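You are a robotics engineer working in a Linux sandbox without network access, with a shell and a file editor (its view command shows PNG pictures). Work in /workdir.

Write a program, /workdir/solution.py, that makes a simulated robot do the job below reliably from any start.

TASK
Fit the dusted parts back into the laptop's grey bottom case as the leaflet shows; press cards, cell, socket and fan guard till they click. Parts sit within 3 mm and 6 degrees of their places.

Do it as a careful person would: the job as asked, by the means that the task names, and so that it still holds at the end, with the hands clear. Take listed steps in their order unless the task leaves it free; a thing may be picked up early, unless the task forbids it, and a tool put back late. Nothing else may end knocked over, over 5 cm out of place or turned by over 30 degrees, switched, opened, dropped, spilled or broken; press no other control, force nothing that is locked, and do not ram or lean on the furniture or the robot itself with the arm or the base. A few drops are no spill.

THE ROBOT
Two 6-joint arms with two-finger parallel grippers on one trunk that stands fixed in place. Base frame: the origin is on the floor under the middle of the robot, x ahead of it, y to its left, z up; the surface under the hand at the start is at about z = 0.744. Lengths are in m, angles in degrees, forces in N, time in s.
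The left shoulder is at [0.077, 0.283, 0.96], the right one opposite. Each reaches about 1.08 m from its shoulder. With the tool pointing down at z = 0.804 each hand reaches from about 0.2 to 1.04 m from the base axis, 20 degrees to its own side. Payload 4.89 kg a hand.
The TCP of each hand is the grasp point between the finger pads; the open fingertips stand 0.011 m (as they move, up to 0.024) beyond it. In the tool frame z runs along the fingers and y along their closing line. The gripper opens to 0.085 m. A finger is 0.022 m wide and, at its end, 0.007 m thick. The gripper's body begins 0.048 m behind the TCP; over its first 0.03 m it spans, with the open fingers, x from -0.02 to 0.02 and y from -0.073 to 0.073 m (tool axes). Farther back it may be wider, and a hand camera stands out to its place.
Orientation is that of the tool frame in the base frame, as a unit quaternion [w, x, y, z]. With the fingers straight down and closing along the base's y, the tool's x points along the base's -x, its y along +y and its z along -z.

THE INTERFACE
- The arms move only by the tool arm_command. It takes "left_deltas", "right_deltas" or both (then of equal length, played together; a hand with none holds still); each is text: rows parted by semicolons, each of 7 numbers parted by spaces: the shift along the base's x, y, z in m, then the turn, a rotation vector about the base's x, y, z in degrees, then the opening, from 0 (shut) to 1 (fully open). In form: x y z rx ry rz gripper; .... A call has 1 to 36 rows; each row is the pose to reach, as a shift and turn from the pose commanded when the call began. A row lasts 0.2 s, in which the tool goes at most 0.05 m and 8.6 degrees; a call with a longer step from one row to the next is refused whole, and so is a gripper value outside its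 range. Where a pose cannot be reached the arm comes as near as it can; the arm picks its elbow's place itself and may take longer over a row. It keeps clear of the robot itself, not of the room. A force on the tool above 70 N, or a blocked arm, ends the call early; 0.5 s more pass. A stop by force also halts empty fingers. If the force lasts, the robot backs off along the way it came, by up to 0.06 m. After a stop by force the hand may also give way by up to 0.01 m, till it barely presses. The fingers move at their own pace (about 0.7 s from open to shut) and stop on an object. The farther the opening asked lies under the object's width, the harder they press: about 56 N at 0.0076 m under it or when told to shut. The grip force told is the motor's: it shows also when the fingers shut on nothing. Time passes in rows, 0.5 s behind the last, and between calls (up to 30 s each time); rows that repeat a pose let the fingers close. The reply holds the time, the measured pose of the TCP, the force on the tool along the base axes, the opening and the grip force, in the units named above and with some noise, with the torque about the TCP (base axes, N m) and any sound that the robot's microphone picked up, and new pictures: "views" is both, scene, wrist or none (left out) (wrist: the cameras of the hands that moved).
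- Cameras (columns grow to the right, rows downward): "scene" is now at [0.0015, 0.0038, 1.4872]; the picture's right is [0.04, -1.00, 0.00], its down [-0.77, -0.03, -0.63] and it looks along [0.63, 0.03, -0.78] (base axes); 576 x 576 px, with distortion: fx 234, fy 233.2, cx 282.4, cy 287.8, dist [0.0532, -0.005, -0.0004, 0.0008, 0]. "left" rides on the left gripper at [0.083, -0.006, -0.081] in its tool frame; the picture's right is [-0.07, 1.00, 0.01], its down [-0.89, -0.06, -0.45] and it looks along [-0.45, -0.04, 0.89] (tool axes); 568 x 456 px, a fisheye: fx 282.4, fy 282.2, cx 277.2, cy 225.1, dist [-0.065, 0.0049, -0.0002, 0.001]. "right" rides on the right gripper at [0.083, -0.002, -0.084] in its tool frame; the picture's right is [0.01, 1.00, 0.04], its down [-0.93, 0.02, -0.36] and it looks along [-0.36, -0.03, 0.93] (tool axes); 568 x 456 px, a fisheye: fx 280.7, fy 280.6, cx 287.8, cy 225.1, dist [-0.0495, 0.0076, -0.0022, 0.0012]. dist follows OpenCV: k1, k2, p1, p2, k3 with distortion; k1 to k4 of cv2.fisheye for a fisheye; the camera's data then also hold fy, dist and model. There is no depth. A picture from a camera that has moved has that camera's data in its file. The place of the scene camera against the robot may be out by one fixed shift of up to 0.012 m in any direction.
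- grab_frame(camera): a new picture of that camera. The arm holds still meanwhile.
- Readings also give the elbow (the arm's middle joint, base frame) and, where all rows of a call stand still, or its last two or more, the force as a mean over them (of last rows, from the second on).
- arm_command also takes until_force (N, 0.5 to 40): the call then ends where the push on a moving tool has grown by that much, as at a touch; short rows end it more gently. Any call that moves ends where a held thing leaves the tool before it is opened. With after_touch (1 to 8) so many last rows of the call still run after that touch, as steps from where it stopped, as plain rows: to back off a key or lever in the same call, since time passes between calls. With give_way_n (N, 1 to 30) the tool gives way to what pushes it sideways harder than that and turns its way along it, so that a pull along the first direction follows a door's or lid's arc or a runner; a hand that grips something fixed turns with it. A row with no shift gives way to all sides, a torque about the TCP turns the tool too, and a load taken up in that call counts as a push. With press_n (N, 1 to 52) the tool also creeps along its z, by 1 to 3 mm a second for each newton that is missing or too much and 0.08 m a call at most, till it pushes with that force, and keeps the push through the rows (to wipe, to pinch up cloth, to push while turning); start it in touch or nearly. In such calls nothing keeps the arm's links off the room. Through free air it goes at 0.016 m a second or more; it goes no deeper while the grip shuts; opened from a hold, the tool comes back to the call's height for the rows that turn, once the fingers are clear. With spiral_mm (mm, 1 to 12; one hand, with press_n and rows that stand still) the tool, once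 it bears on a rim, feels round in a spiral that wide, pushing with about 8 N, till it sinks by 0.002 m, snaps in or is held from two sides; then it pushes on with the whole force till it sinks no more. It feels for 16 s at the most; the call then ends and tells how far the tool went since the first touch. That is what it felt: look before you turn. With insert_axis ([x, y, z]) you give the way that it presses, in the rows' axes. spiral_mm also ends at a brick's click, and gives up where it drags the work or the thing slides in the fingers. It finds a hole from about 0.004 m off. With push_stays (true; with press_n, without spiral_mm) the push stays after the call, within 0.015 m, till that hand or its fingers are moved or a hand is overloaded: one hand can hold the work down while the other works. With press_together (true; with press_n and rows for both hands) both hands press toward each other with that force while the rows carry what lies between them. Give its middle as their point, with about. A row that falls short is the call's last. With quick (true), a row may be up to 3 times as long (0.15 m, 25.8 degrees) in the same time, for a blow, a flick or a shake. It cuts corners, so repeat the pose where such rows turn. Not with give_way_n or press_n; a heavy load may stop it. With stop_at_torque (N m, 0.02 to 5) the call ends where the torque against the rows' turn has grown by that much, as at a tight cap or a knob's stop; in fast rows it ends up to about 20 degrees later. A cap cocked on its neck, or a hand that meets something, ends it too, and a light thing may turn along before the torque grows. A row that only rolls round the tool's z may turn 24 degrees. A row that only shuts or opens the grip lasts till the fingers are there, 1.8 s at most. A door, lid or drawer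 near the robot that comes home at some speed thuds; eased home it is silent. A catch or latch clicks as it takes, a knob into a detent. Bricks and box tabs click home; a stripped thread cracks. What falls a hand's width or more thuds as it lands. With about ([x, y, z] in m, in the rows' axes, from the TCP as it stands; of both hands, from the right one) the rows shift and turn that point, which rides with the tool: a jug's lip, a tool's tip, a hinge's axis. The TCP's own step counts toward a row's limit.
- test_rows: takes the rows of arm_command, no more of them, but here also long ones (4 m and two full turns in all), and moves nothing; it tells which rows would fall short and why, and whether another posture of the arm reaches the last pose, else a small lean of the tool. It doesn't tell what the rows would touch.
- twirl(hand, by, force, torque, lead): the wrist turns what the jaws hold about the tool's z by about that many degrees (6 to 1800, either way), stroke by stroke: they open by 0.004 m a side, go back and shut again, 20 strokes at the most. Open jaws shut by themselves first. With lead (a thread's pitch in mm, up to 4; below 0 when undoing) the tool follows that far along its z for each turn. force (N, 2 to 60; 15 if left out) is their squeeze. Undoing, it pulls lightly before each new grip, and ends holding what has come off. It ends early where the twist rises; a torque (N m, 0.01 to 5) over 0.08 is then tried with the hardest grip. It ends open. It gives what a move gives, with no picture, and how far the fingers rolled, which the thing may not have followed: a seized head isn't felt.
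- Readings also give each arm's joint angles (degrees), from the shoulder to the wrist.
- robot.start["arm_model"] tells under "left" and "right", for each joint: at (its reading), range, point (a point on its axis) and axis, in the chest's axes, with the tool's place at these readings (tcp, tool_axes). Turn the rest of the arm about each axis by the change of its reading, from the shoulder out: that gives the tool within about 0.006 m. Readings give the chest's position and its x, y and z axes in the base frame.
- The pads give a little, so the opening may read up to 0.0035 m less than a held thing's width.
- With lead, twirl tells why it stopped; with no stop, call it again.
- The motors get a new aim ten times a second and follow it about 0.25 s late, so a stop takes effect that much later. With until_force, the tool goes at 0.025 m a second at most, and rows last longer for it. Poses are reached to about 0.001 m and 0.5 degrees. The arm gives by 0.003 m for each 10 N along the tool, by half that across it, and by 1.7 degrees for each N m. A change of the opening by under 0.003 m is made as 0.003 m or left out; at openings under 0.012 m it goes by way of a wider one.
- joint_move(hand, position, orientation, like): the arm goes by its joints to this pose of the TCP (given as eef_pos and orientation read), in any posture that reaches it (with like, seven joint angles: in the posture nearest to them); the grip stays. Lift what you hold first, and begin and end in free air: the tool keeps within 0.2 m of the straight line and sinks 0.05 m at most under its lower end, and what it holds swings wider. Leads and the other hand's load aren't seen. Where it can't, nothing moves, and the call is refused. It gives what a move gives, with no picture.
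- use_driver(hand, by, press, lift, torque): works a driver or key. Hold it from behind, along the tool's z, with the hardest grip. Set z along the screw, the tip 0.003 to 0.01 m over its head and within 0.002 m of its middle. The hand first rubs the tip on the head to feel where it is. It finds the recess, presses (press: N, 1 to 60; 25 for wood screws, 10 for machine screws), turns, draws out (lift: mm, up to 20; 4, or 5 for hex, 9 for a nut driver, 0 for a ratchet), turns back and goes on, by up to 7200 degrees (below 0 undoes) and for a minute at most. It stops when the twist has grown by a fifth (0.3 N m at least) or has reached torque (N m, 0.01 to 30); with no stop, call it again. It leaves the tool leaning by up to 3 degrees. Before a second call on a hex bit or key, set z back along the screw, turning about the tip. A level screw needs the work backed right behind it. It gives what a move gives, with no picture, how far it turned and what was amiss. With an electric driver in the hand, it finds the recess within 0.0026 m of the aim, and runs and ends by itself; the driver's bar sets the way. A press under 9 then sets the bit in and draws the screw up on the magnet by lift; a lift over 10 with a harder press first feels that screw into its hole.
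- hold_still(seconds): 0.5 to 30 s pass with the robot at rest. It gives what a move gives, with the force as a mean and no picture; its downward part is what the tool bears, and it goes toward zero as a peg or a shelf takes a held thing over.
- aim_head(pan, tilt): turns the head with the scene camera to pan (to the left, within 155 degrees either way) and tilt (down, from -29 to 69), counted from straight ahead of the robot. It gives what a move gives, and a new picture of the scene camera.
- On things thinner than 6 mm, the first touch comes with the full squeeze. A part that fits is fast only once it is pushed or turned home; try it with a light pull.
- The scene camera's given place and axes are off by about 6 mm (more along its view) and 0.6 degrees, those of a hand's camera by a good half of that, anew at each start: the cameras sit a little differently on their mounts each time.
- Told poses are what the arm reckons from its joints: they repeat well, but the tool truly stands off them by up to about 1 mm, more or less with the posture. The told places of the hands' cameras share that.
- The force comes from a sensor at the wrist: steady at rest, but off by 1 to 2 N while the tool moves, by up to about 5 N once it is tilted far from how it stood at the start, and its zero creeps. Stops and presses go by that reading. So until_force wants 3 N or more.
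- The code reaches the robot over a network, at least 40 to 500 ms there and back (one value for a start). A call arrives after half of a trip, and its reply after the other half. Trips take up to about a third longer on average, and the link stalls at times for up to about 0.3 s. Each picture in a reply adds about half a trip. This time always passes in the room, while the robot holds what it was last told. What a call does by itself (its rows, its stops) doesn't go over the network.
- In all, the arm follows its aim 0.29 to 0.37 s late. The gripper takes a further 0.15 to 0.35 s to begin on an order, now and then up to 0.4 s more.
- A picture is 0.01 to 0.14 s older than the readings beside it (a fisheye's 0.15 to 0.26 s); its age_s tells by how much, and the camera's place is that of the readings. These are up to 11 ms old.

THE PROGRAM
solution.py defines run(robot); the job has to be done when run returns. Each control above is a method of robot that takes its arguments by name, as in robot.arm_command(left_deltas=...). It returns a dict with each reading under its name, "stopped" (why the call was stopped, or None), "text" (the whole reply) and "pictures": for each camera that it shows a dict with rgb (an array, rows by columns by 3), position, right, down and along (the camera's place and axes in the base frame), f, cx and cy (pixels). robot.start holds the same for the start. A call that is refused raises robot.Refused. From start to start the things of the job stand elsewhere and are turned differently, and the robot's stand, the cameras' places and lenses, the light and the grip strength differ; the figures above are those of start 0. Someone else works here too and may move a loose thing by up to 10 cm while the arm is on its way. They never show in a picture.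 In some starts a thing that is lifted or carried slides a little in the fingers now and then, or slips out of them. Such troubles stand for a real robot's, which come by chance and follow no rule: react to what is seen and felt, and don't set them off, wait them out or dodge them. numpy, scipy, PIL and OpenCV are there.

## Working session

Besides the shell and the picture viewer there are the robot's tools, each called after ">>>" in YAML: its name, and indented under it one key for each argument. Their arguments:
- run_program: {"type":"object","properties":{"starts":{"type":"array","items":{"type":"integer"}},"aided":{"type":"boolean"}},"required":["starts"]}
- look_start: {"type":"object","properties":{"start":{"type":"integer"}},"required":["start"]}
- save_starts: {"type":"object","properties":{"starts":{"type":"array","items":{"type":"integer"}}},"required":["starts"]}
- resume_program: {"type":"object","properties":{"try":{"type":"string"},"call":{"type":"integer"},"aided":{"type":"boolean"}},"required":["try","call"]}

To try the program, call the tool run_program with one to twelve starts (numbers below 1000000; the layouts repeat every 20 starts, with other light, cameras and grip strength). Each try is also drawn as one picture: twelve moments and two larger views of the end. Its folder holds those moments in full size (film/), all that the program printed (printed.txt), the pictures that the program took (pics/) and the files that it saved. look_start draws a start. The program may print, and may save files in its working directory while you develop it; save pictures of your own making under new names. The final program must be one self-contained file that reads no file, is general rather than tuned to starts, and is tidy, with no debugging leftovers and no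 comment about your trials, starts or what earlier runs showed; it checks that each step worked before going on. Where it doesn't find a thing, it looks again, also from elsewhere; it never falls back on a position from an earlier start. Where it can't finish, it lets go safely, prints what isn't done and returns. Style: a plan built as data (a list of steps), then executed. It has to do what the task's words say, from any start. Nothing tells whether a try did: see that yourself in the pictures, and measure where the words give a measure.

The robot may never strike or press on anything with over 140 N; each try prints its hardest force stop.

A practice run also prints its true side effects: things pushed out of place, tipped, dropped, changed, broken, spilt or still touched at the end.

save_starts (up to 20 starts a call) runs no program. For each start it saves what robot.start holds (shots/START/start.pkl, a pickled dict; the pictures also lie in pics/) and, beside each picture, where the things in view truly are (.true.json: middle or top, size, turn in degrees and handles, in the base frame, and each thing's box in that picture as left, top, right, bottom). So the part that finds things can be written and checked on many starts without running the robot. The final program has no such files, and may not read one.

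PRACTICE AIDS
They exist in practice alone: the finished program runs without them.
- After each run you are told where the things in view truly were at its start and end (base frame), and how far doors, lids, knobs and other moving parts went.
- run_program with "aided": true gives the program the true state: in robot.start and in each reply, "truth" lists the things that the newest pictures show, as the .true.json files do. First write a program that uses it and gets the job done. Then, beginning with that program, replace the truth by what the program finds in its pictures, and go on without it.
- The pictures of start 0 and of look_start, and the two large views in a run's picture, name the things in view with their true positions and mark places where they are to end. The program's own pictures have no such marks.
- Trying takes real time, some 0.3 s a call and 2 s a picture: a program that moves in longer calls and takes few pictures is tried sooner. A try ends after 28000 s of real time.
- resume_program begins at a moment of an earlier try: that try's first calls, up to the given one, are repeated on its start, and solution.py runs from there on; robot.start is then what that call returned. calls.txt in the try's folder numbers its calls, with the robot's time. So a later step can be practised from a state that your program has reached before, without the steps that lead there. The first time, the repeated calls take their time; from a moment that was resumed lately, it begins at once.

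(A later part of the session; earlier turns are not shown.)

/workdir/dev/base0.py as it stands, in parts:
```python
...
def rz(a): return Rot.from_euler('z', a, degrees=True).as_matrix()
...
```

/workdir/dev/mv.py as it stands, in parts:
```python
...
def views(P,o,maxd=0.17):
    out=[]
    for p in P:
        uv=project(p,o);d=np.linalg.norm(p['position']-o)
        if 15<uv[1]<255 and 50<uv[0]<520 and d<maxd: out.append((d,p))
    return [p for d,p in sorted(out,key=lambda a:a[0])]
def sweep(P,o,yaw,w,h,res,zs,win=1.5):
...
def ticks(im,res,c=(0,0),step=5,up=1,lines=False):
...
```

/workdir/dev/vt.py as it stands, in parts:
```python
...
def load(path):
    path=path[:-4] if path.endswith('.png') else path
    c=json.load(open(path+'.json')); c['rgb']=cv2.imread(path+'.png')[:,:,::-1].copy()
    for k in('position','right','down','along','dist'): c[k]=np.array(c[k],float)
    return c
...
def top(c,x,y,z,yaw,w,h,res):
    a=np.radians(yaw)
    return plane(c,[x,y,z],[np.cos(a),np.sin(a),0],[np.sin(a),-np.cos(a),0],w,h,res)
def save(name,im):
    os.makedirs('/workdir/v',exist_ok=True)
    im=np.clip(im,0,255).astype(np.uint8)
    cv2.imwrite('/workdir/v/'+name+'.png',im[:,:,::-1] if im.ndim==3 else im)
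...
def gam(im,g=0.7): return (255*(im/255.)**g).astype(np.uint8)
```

View /workdir/v/a.png

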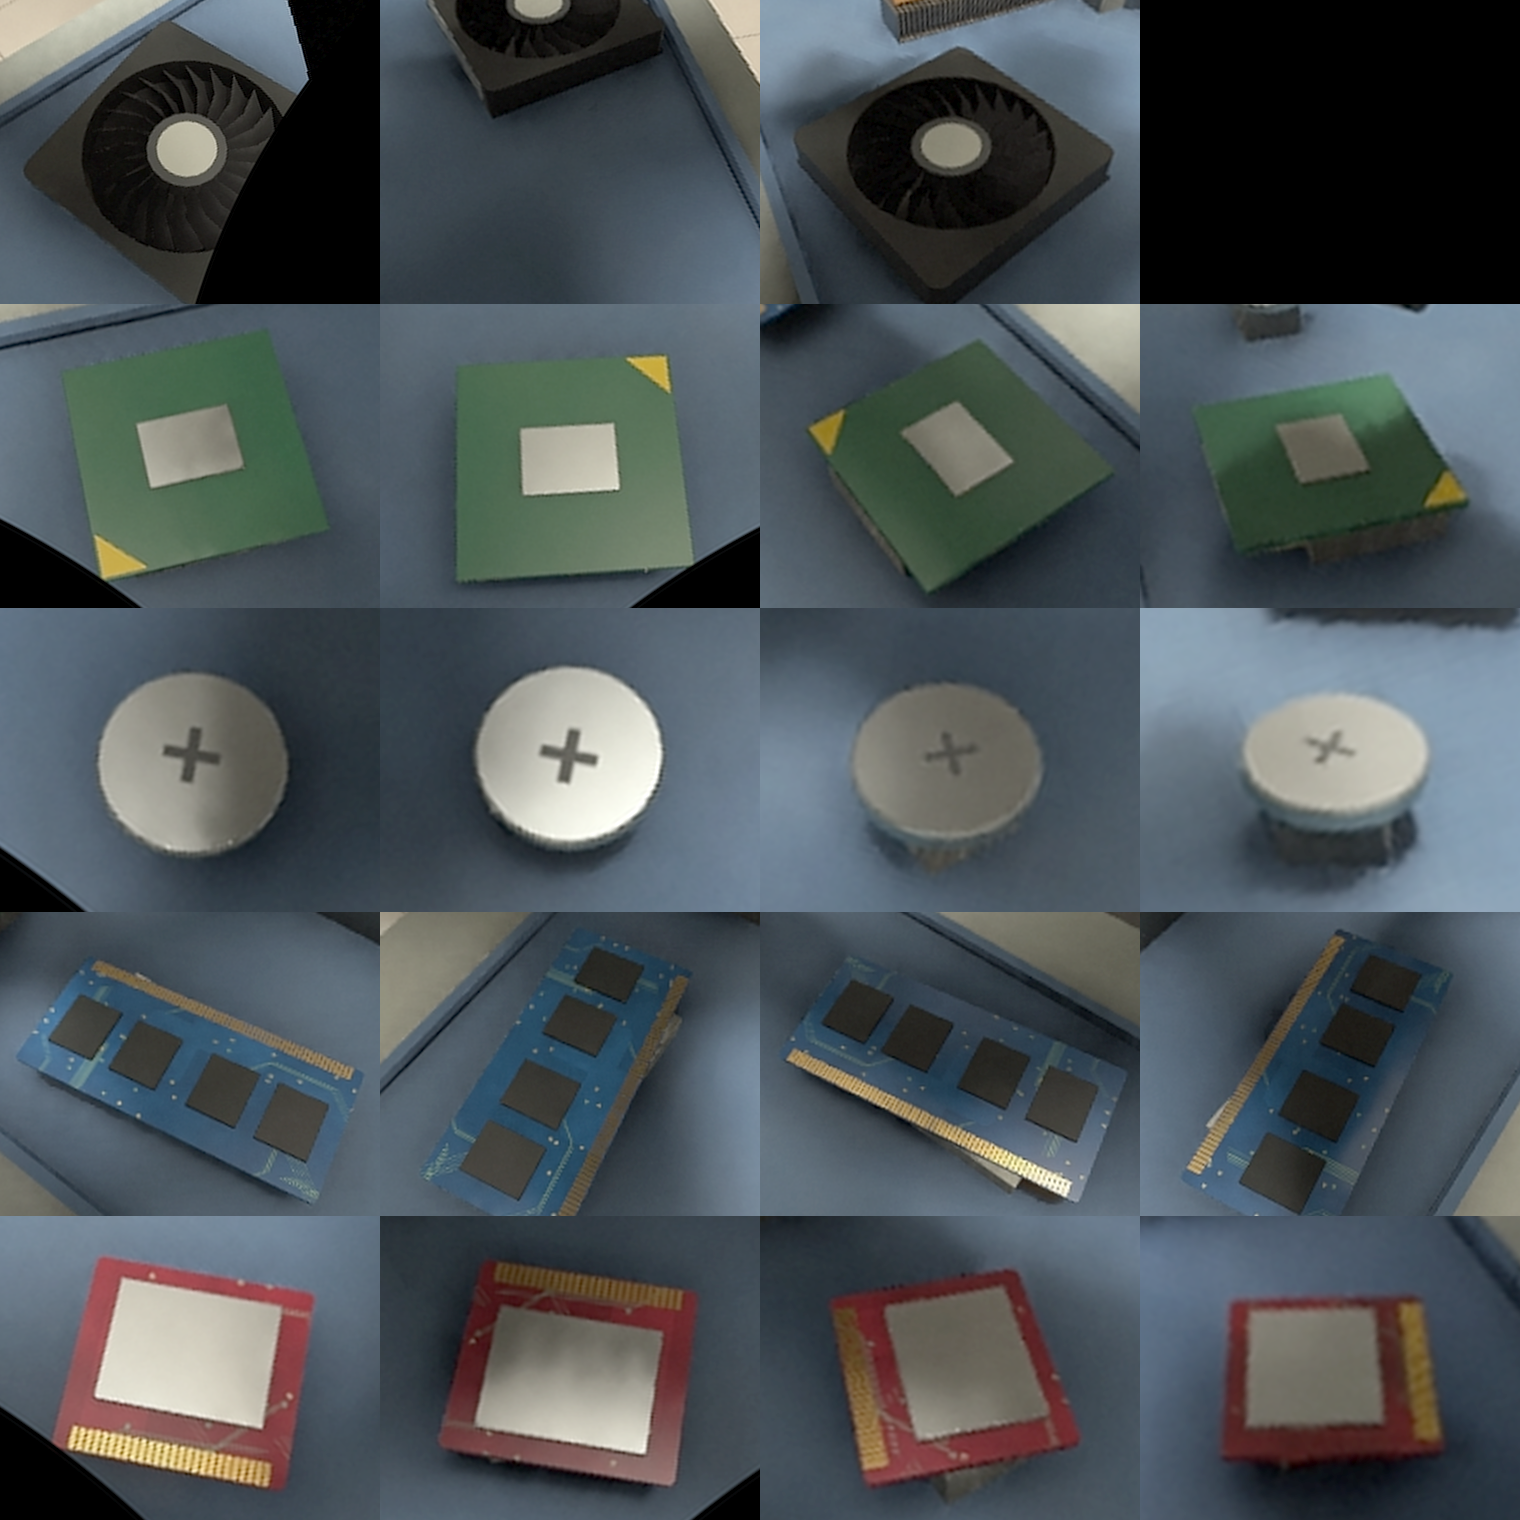

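View /workdir/v/b.png

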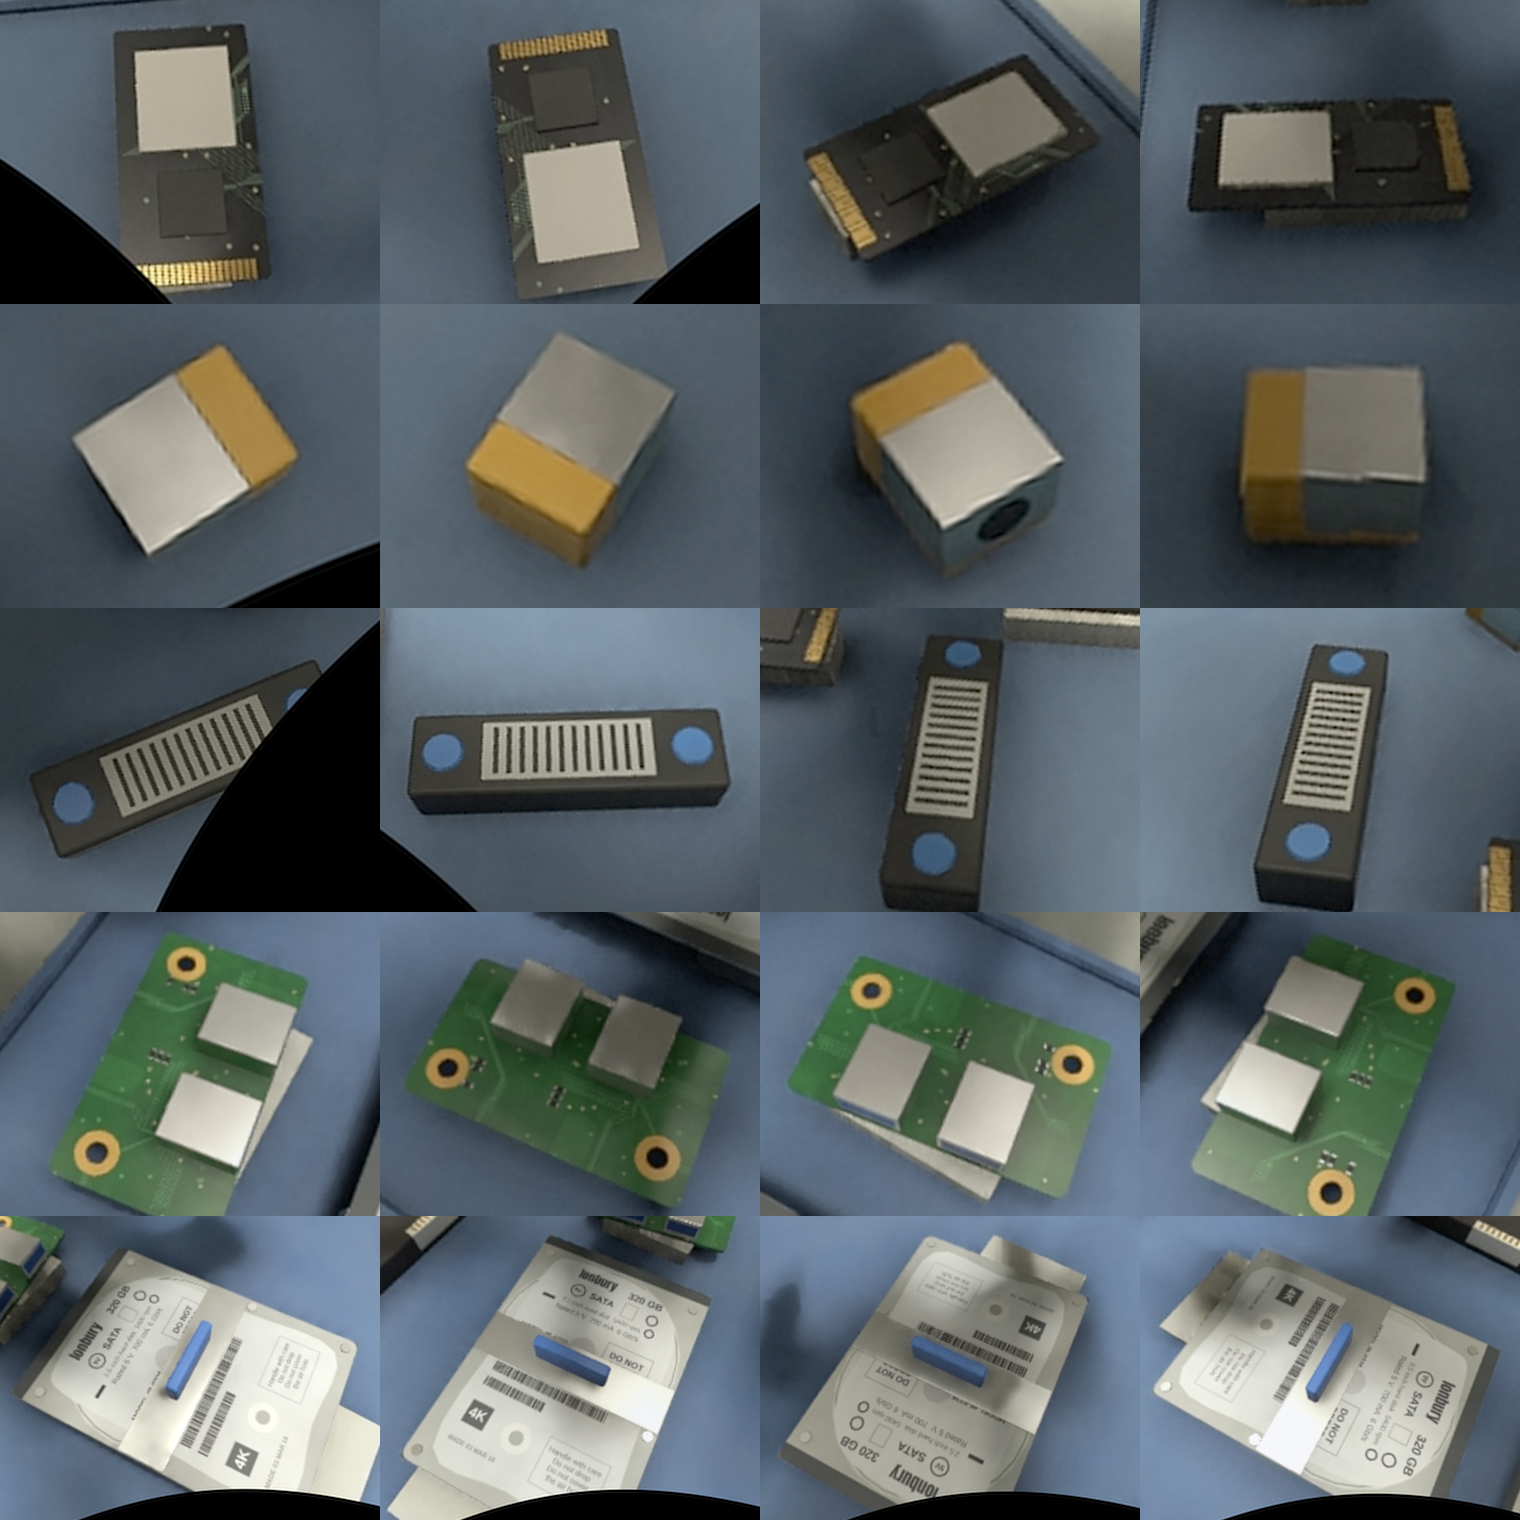

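```bash
cd /workdir/dev && cat > reach.py <<'E'
import json,numpy as np
rel={'laptop processor':(-0.137,-0.131),'flash card':(0.185,-0.127),'wireless card':(0.122,-0.132)}
seats={'sink':(-20,21),'cpu':(-44,73),'mem':(33,84),'cell':(91,89),'sock':(144,94),'port':(150,35),'pipe':(-105,98)}
for s in range(20):
    seen={}
    for c in ['scene','left','right']:
        for t in json.load(open(f'../shots/{s}/pics/000_{c}.true.json'))['things']: seen[t['name']]=t
    A=np.array([complex(*v) for v in rel.values()]);B=np.array([complex(*seen[k]['centre'][:2]) for k in rel])
    r=np.sum((B-B.mean())*np.conj(A-A.mean()));r/=abs(r);c=B.mean()+r*(complex(-0.004,0.046)-A.mean())
    bat=complex(*seen['laptop battery']['centre'][:2]);mb=seen['dusted mainboard'];hs=complex(*mb['centre'][:2])+np.exp(1j*np.radians(mb['yaw']))*complex(-.0315,-.0295)
    print(s,'%.3f %.3f %.0f'%(c.real,c.imag,np.degrees(np.angle(r))),' '.join('%s %.2f/%.2f'%(k,abs(c+r*complex(*v)/1000-complex(.06,.42)),abs(c+r*complex(*v)/1000-complex(.06,-.42))) for k,v in seats.items()),'bat %.2f mb %.2f'%(abs(bat-complex(.06,-.42)),abs(hs-complex(.06,.42))))
E
python3 reach.py; cat > m2.py <<'E'
from mv import *
P=pickle.load(open('cal4.pkl','rb'))
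o=np.array([0.791,0.026,0.7565])
Q=[p for p in P if abs(p['tgt'][2]-0.757)<1e-4]
Z,C=sweep(Q,o,-88,360,250,0.25,[0])
save('a',ticks(gam(C),0.25,up=1.3))
E
python3 m2.py
```

```text
0 0.815 0.069 -87 sink 0.84/0.93 cpu 0.88/0.98 mem 0.92/0.96 cell 0.95/0.94 sock 0.99/0.93 port 0.94/0.87 pipe 0.88/1.04 bat 0.87 mb 0.69
1 0.754 -0.053 -92 sink 0.85/0.81 cpu 0.88/0.87 mem 0.93/0.84 cell 0.96/0.83 sock 1.00/0.81 port 0.96/0.75 pipe 0.88/0.92 bat 0.76 mb 0.67
2 0.852 0.036 -90 sink 0.89/0.94 cpu 0.93/1.00 mem 0.97/0.97 cell 1.00/0.95 sock 1.03/0.94 port 0.98/0.88 pipe 0.93/1.05 bat 0.88 mb 0.73
3 0.825 -0.196 -93 sink 0.99/0.82 cpu 1.02/0.88 mem 1.07/0.87 cell 1.11/0.86 sock 1.14/0.85 port 1.10/0.79 pipe 1.01/0.93 bat 0.82 mb 0.86
4 0.789 0.030 -88 sink 0.84/0.88 cpu 0.87/0.94 mem 0.92/0.92 cell 0.95/0.90 sock 0.98/0.88 port 0.94/0.83 pipe 0.87/0.99 bat 0.84 mb 0.85
5 0.885 -0.048 -86 sink 0.96/0.93 cpu 0.99/0.99 mem 1.04/0.97 cell 1.07/0.96 sock 1.11/0.96 port 1.07/0.90 pipe 0.98/1.04 bat 0.91 mb 0.96
6 0.863 -0.017 -83 sink 0.92/0.92 cpu 0.95/0.98 mem 1.00/0.97 cell 1.04/0.96 sock 1.08/0.95 port 1.03/0.89 pipe 0.94/1.03 bat 0.93 mb 0.62
7 0.853 -0.022 -92 sink 0.92/0.92 cpu 0.96/0.97 mem 1.00/0.95 cell 1.03/0.93 sock 1.06/0.92 port 1.01/0.86 pipe 0.96/1.02 bat 0.87 mb 0.80
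8 0.793 -0.097 -94 sink 0.91/0.83 cpu 0.94/0.89 mem 0.99/0.86 cell 1.02/0.85 sock 1.05/0.83 port 1.01/0.78 pipe 0.94/0.94 bat 0.78 mb 0.75
9 0.777 0.045 -89 sink 0.82/0.88 cpu 0.86/0.94 mem 0.90/0.91 cell 0.93/0.89 sock 0.96/0.87 port 0.92/0.82 pipe 0.86/0.99 bat 0.81 mb 0.77
10 0.789 -0.074 -89 sink 0.89/0.83 cpu 0.92/0.89 mem 0.97/0.87 cell 1.01/0.86 sock 1.04/0.85 port 1.00/0.79 pipe 0.91/0.94 bat 0.81 mb 0.73
11 0.701 -0.056 -88 sink 0.80/0.77 cpu 0.83/0.82 mem 0.88/0.80 cell 0.92/0.78 sock 0.96/0.77 port 0.92/0.71 pipe 0.82/0.87 bat 0.72 mb 0.70
12 0.783 0.087 -84 sink 0.80/0.91 cpu 0.84/0.97 mem 0.89/0.94 cell 0.92/0.92 sock 0.95/0.91 port 0.91/0.85 pipe 0.84/1.02 bat 0.85 mb 0.55
13 0.706 -0.125 -89 sink 0.85/0.74 cpu 0.88/0.79 mem 0.93/0.78 cell 0.97/0.76 sock 1.01/0.76 port 0.97/0.70 pipe 0.86/0.84 bat 0.73 mb 0.56
14 0.803 0.077 -89 sink 0.83/0.92 cpu 0.87/0.98 mem 0.91/0.95 cell 0.94/0.93 sock 0.97/0.91 port 0.92/0.85 pipe 0.87/1.03 bat 0.85 mb 0.61
15 0.814 0.069 -84 sink 0.84/0.93 cpu 0.87/0.98 mem 0.92/0.96 cell 0.96/0.94 sock 0.99/0.93 port 0.95/0.87 pipe 0.87/1.03 bat 0.86 mb 0.83
16 0.813 0.013 -83 sink 0.86/0.90 cpu 0.89/0.95 mem 0.94/0.94 cell 0.98/0.92 sock 1.02/0.92 port 0.98/0.86 pipe 0.89/1.00 bat 0.89 mb 0.60
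17 0.819 -0.006 -91 sink 0.88/0.89 cpu 0.92/0.95 mem 0.96/0.92 cell 0.99/0.90 sock 1.02/0.89 port 0.98/0.83 pipe 0.92/1.00 bat 0.83 mb 0.72
18 0.818 -0.100 -93 sink 0.93/0.85 cpu 0.96/0.91 mem 1.01/0.89 cell 1.04/0.87 sock 1.08/0.86 port 1.03/0.80 pipe 0.96/0.96 bat 0.81 mb 0.84
19 0.806 -0.079 -97 sink 0.91/0.85 cpu 0.95/0.91 mem 0.99/0.88 cell 1.02/0.86 sock 1.05/0.84 port 1.00/0.79 pipe 0.95/0.96 bat 0.79 mb 0.88
```

View /workdir/v/a.png

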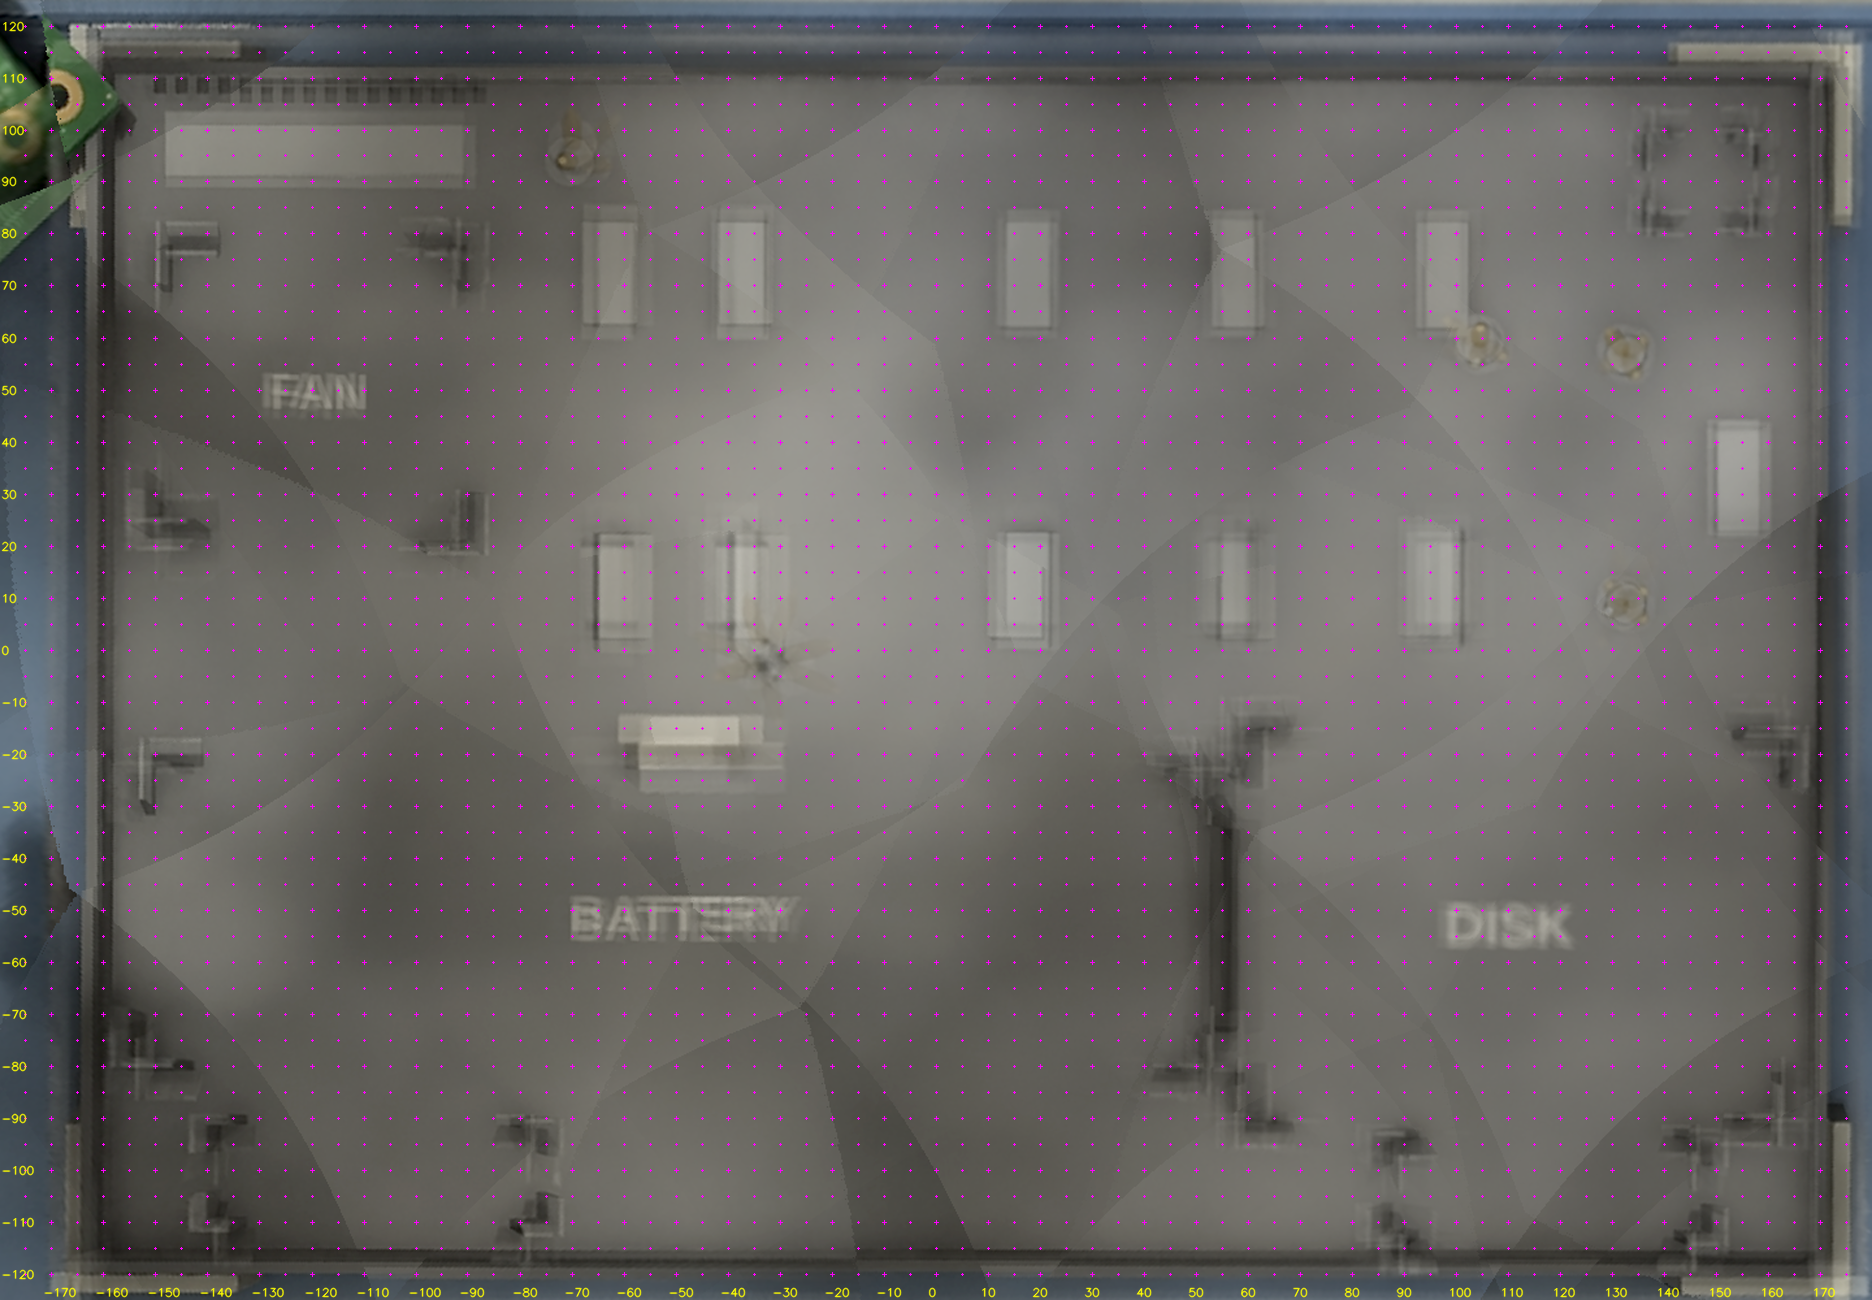

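```bash
cd /workdir && python3 - <<'E'
seen={}
for l in open('runs/004_start0/printed.txt'):
    if l.startswith('[{'):
        L=eval(l);print(len(L),end=' ')
        for t in L: seen[t['name']]=t
import json,glob
for f in glob.glob('shots/*/pics/*.true.json'):
    for t in json.load(open(f))['things']: seen.setdefault(t['name'],t)
print()
for k,t in list(seen.items())[12:]: print(t)
E
sed -n 1,4p runs/004_start0/calls.txt; ls -la runs/004_start0
```

```text
16 16 16 16 16 16 16 16 16 16 
{'name': 'clock cell', 'centre': [0.632, 0.255, 0.76], 'size': [0.02, 0.02, 0.003], 'yaw': 79.0, 'tilt': 6, 'foot_top_z': [0.757, 0.763]}
{'name': 'charging socket', 'centre': [0.591, -0.009, 0.75], 'size': [0.018, 0.014, 0.012], 'yaw': 18.0, 'tilt': 0, 'foot_top_z': [0.744, 0.756]}
{'name': 'laptop bottom case', 'centre': [0.813, 0.065, 0.757], 'size': [0.33, 0.228, 0.014], 'yaw': -87.0, 'tilt': 0, 'foot_top_z': [0.75, 0.764]}
{'name': 'yellow plug', 'centre': [0.748, -0.467, 0.75], 'size': [0.015, 0.013, 0.053], 'yaw': -6.0, 'tilt': 90, 'foot_top_z': [0.744, 0.757]}
{'name': 'black plug', 'centre': [0.873, -0.441, 0.749], 'size': [0.02, 0.01, 0.049], 'yaw': 36.0, 'tilt': 90, 'foot_top_z': [0.744, 0.754]}
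{'name': 'blue plug', 'centre': [0.724, -0.566, 0.74], 'size': [0.016, 0.009, 0.049], 'yaw': 22.0, 'tilt': 90, 'foot_top_z': [0.735, 0.744], 'box': [387, 224, 397, 230]}
{'name': 'blue work tray', 'centre': [0.753, 0.073, 0.742], 'size': [0.85, 0.34, 0.018], 'yaw': -88.0, 'tilt': 0, 'foot_top_z': [0.733, 0.751], 'box': [185, 274, 380, 325]}
1 1.9 s arm_command
2 4.2 s arm_command
3 4.2 s grab_frame
4 10.5 s arm_command
total 1156
drwxr-xr-x 4 agent agent    4096 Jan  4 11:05 .
drwxr-xr-x 9 agent agent    4096 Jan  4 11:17 ..
-rw-r--r-- 1 agent agent     785 Jan  1  1970 calls.txt
drwxr-xr-x 2 agent agent    4096 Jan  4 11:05 film
-rw-r--r-- 1 agent agent 1124335 Jan  1  1970 film.png
drwxr-xr-x 2 agent agent    4096 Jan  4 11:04 pics
-rw-r--r-- 1 agent agent   31453 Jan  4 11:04 printed.txt
-rw-r--r-- 1 agent agent    2679 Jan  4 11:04 solution.py
```

```bash
cd /workdir/dev && cat >> mv.py <<'E'
def focus(P,o,yaw,w,h,zs,res=0.25,n=8):
    o=np.array(o);vs=views(P,o,0.19)[:n];sc=[]
    for z in zs:
        G=[]
        for p in vs:
            g=np.log(top(p,o[0],o[1],o[2]+z/1000,yaw,w/1000,h/1000,res/1000).astype(np.float32)+15);g=g-cv2.GaussianBlur(g,(0,0),1.5/res);G.append(g/g.std())
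        sc.append((np.mean(G,0)**2).mean())
    return round(float(zs[int(np.argmax(sc))]),2),round(float(max(sc)),2),len(vs)
def mean_view(P,o,yaw,w,h,res,n=8,maxd=0.19):
    o=np.array(o);vs=views(P,o,maxd)[:n]
    return np.mean([top(p,o[0],o[1],o[2],yaw,w/1000,h/1000,res/1000) for p in vs],0)
E
cat > m2.py <<'E'
from mv import *
A=pickle.load(open('cal4.pkl','rb'))
o=np.array([0.791,0.026,0.754])+rz(-88)@[0.004,-0.003,0];print(o)
for side in('left','right'):
    P=[p for p in A if p['side']==side]
    for n,x,y,w,h in(('fan',-123,52,24,10),('bat',-52,-49,46,10),('disk',106,-50,28,10),('pad',14,14,14,26),('pad',-65,75,14,26),('pad',93,14,14,26),('pad',150,36,14,26),('finpad',-123,99,62,15),('conn',-52,-17,32,9),('boss',128,12,11,11),('boss',-74,98,11,11),('dconn',51,-50,8,30),('wall',0,-113,40,6),('wall',-164,-40,6,40)):
        try: print(side,n,focus(P,o+rz(-88)@[x,y,0]/1000,-88,w,h,np.arange(0,15,.2)),end='; ')
        except Exception as e: pass
    print()
E
python3 m2.py 2>/dev/null
```

```text
[0.78814143 0.02189774 0.754     ]
left fan (5.4, 0.87, 8); left bat (5.2, 0.82, 7); left disk (5.2, 0.85, 8); left pad (6.6, 0.59, 5); left pad (7.0, 0.82, 4); left pad (6.6, 0.62, 5); left pad (6.2, 0.9, 2); left finpad (6.0, 0.55, 8); left conn (8.8, 0.87, 8); left boss (6.6, 0.83, 2); left boss (7.4, 0.55, 4); left dconn (7.8, 0.51, 6); left wall (11.8, 0.51, 8); left wall (5.2, 0.4, 6); 
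right fan (0.0, nan, 0); right bat (10.2, 1.0, 1); right disk (4.4, 0.77, 8); right pad (5.4, 0.46, 7); right pad (5.0, 0.72, 3); right pad (6.0, 0.67, 8); right pad (5.8, 0.6, 8); right finpad (0.0, nan, 0); right conn (7.6, 0.94, 2); right boss (6.6, 0.51, 8); right boss (6.4, 0.77, 2); right dconn (6.6, 0.44, 6); right wall (1.4, 0.76, 4); right wall (0.0, nan, 0); 
```

```bash
cd /workdir/dev && cat > m3.py <<'E'
from mv import *
A=pickle.load(open('cal4.pkl','rb'))
L=[p for p in A if p['side']=='left'];R=[p for p in A if p['side']=='right']
def v(P,o,yaw,w,h,res=0.125,n=4): return ticks(gam(mean_view(P,o,yaw,w,h,res,n)),res)
ims=[v(L,(0.607,0.157,0.7655),91,44,50),v(L,(0.62,-0.102,0.7645),-107,44,50),v(L,(0.619,-0.165,0.7645),90,44,50),v(L,(0.634,-0.248,0.7665),134,44,50),v(L,(0.61,0.215,0.7655),-108,44,50)]
r1=np.hstack(ims)
r2=np.hstack([v(L,(0.611,0.077,0.7645),101,80,70),v(R,(0.781,-0.358,0.7635),100,50,70),v(R,(0.668,-0.192,0.7645),91,90,70)])
r3=np.hstack([v(L,(0.711,0.331,0.7665),-88,140,76,n=6),v(L,(0.625,0.292,0.7665),-81,80,76)])
save('a',np.vstack([r1,r2,r3]))
save('b',np.vstack([v(R,(0.886,-0.295,0.766),88,220,70,0.2),np.hstack([v(R,(0.773,-0.268,0.7675),96,120,80,0.2),v(L[:20],(0.622,0.401,0.7645),-163,100,80,0.2,1)])]))
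E
python3 m3.py
```

```text
(no output)
```

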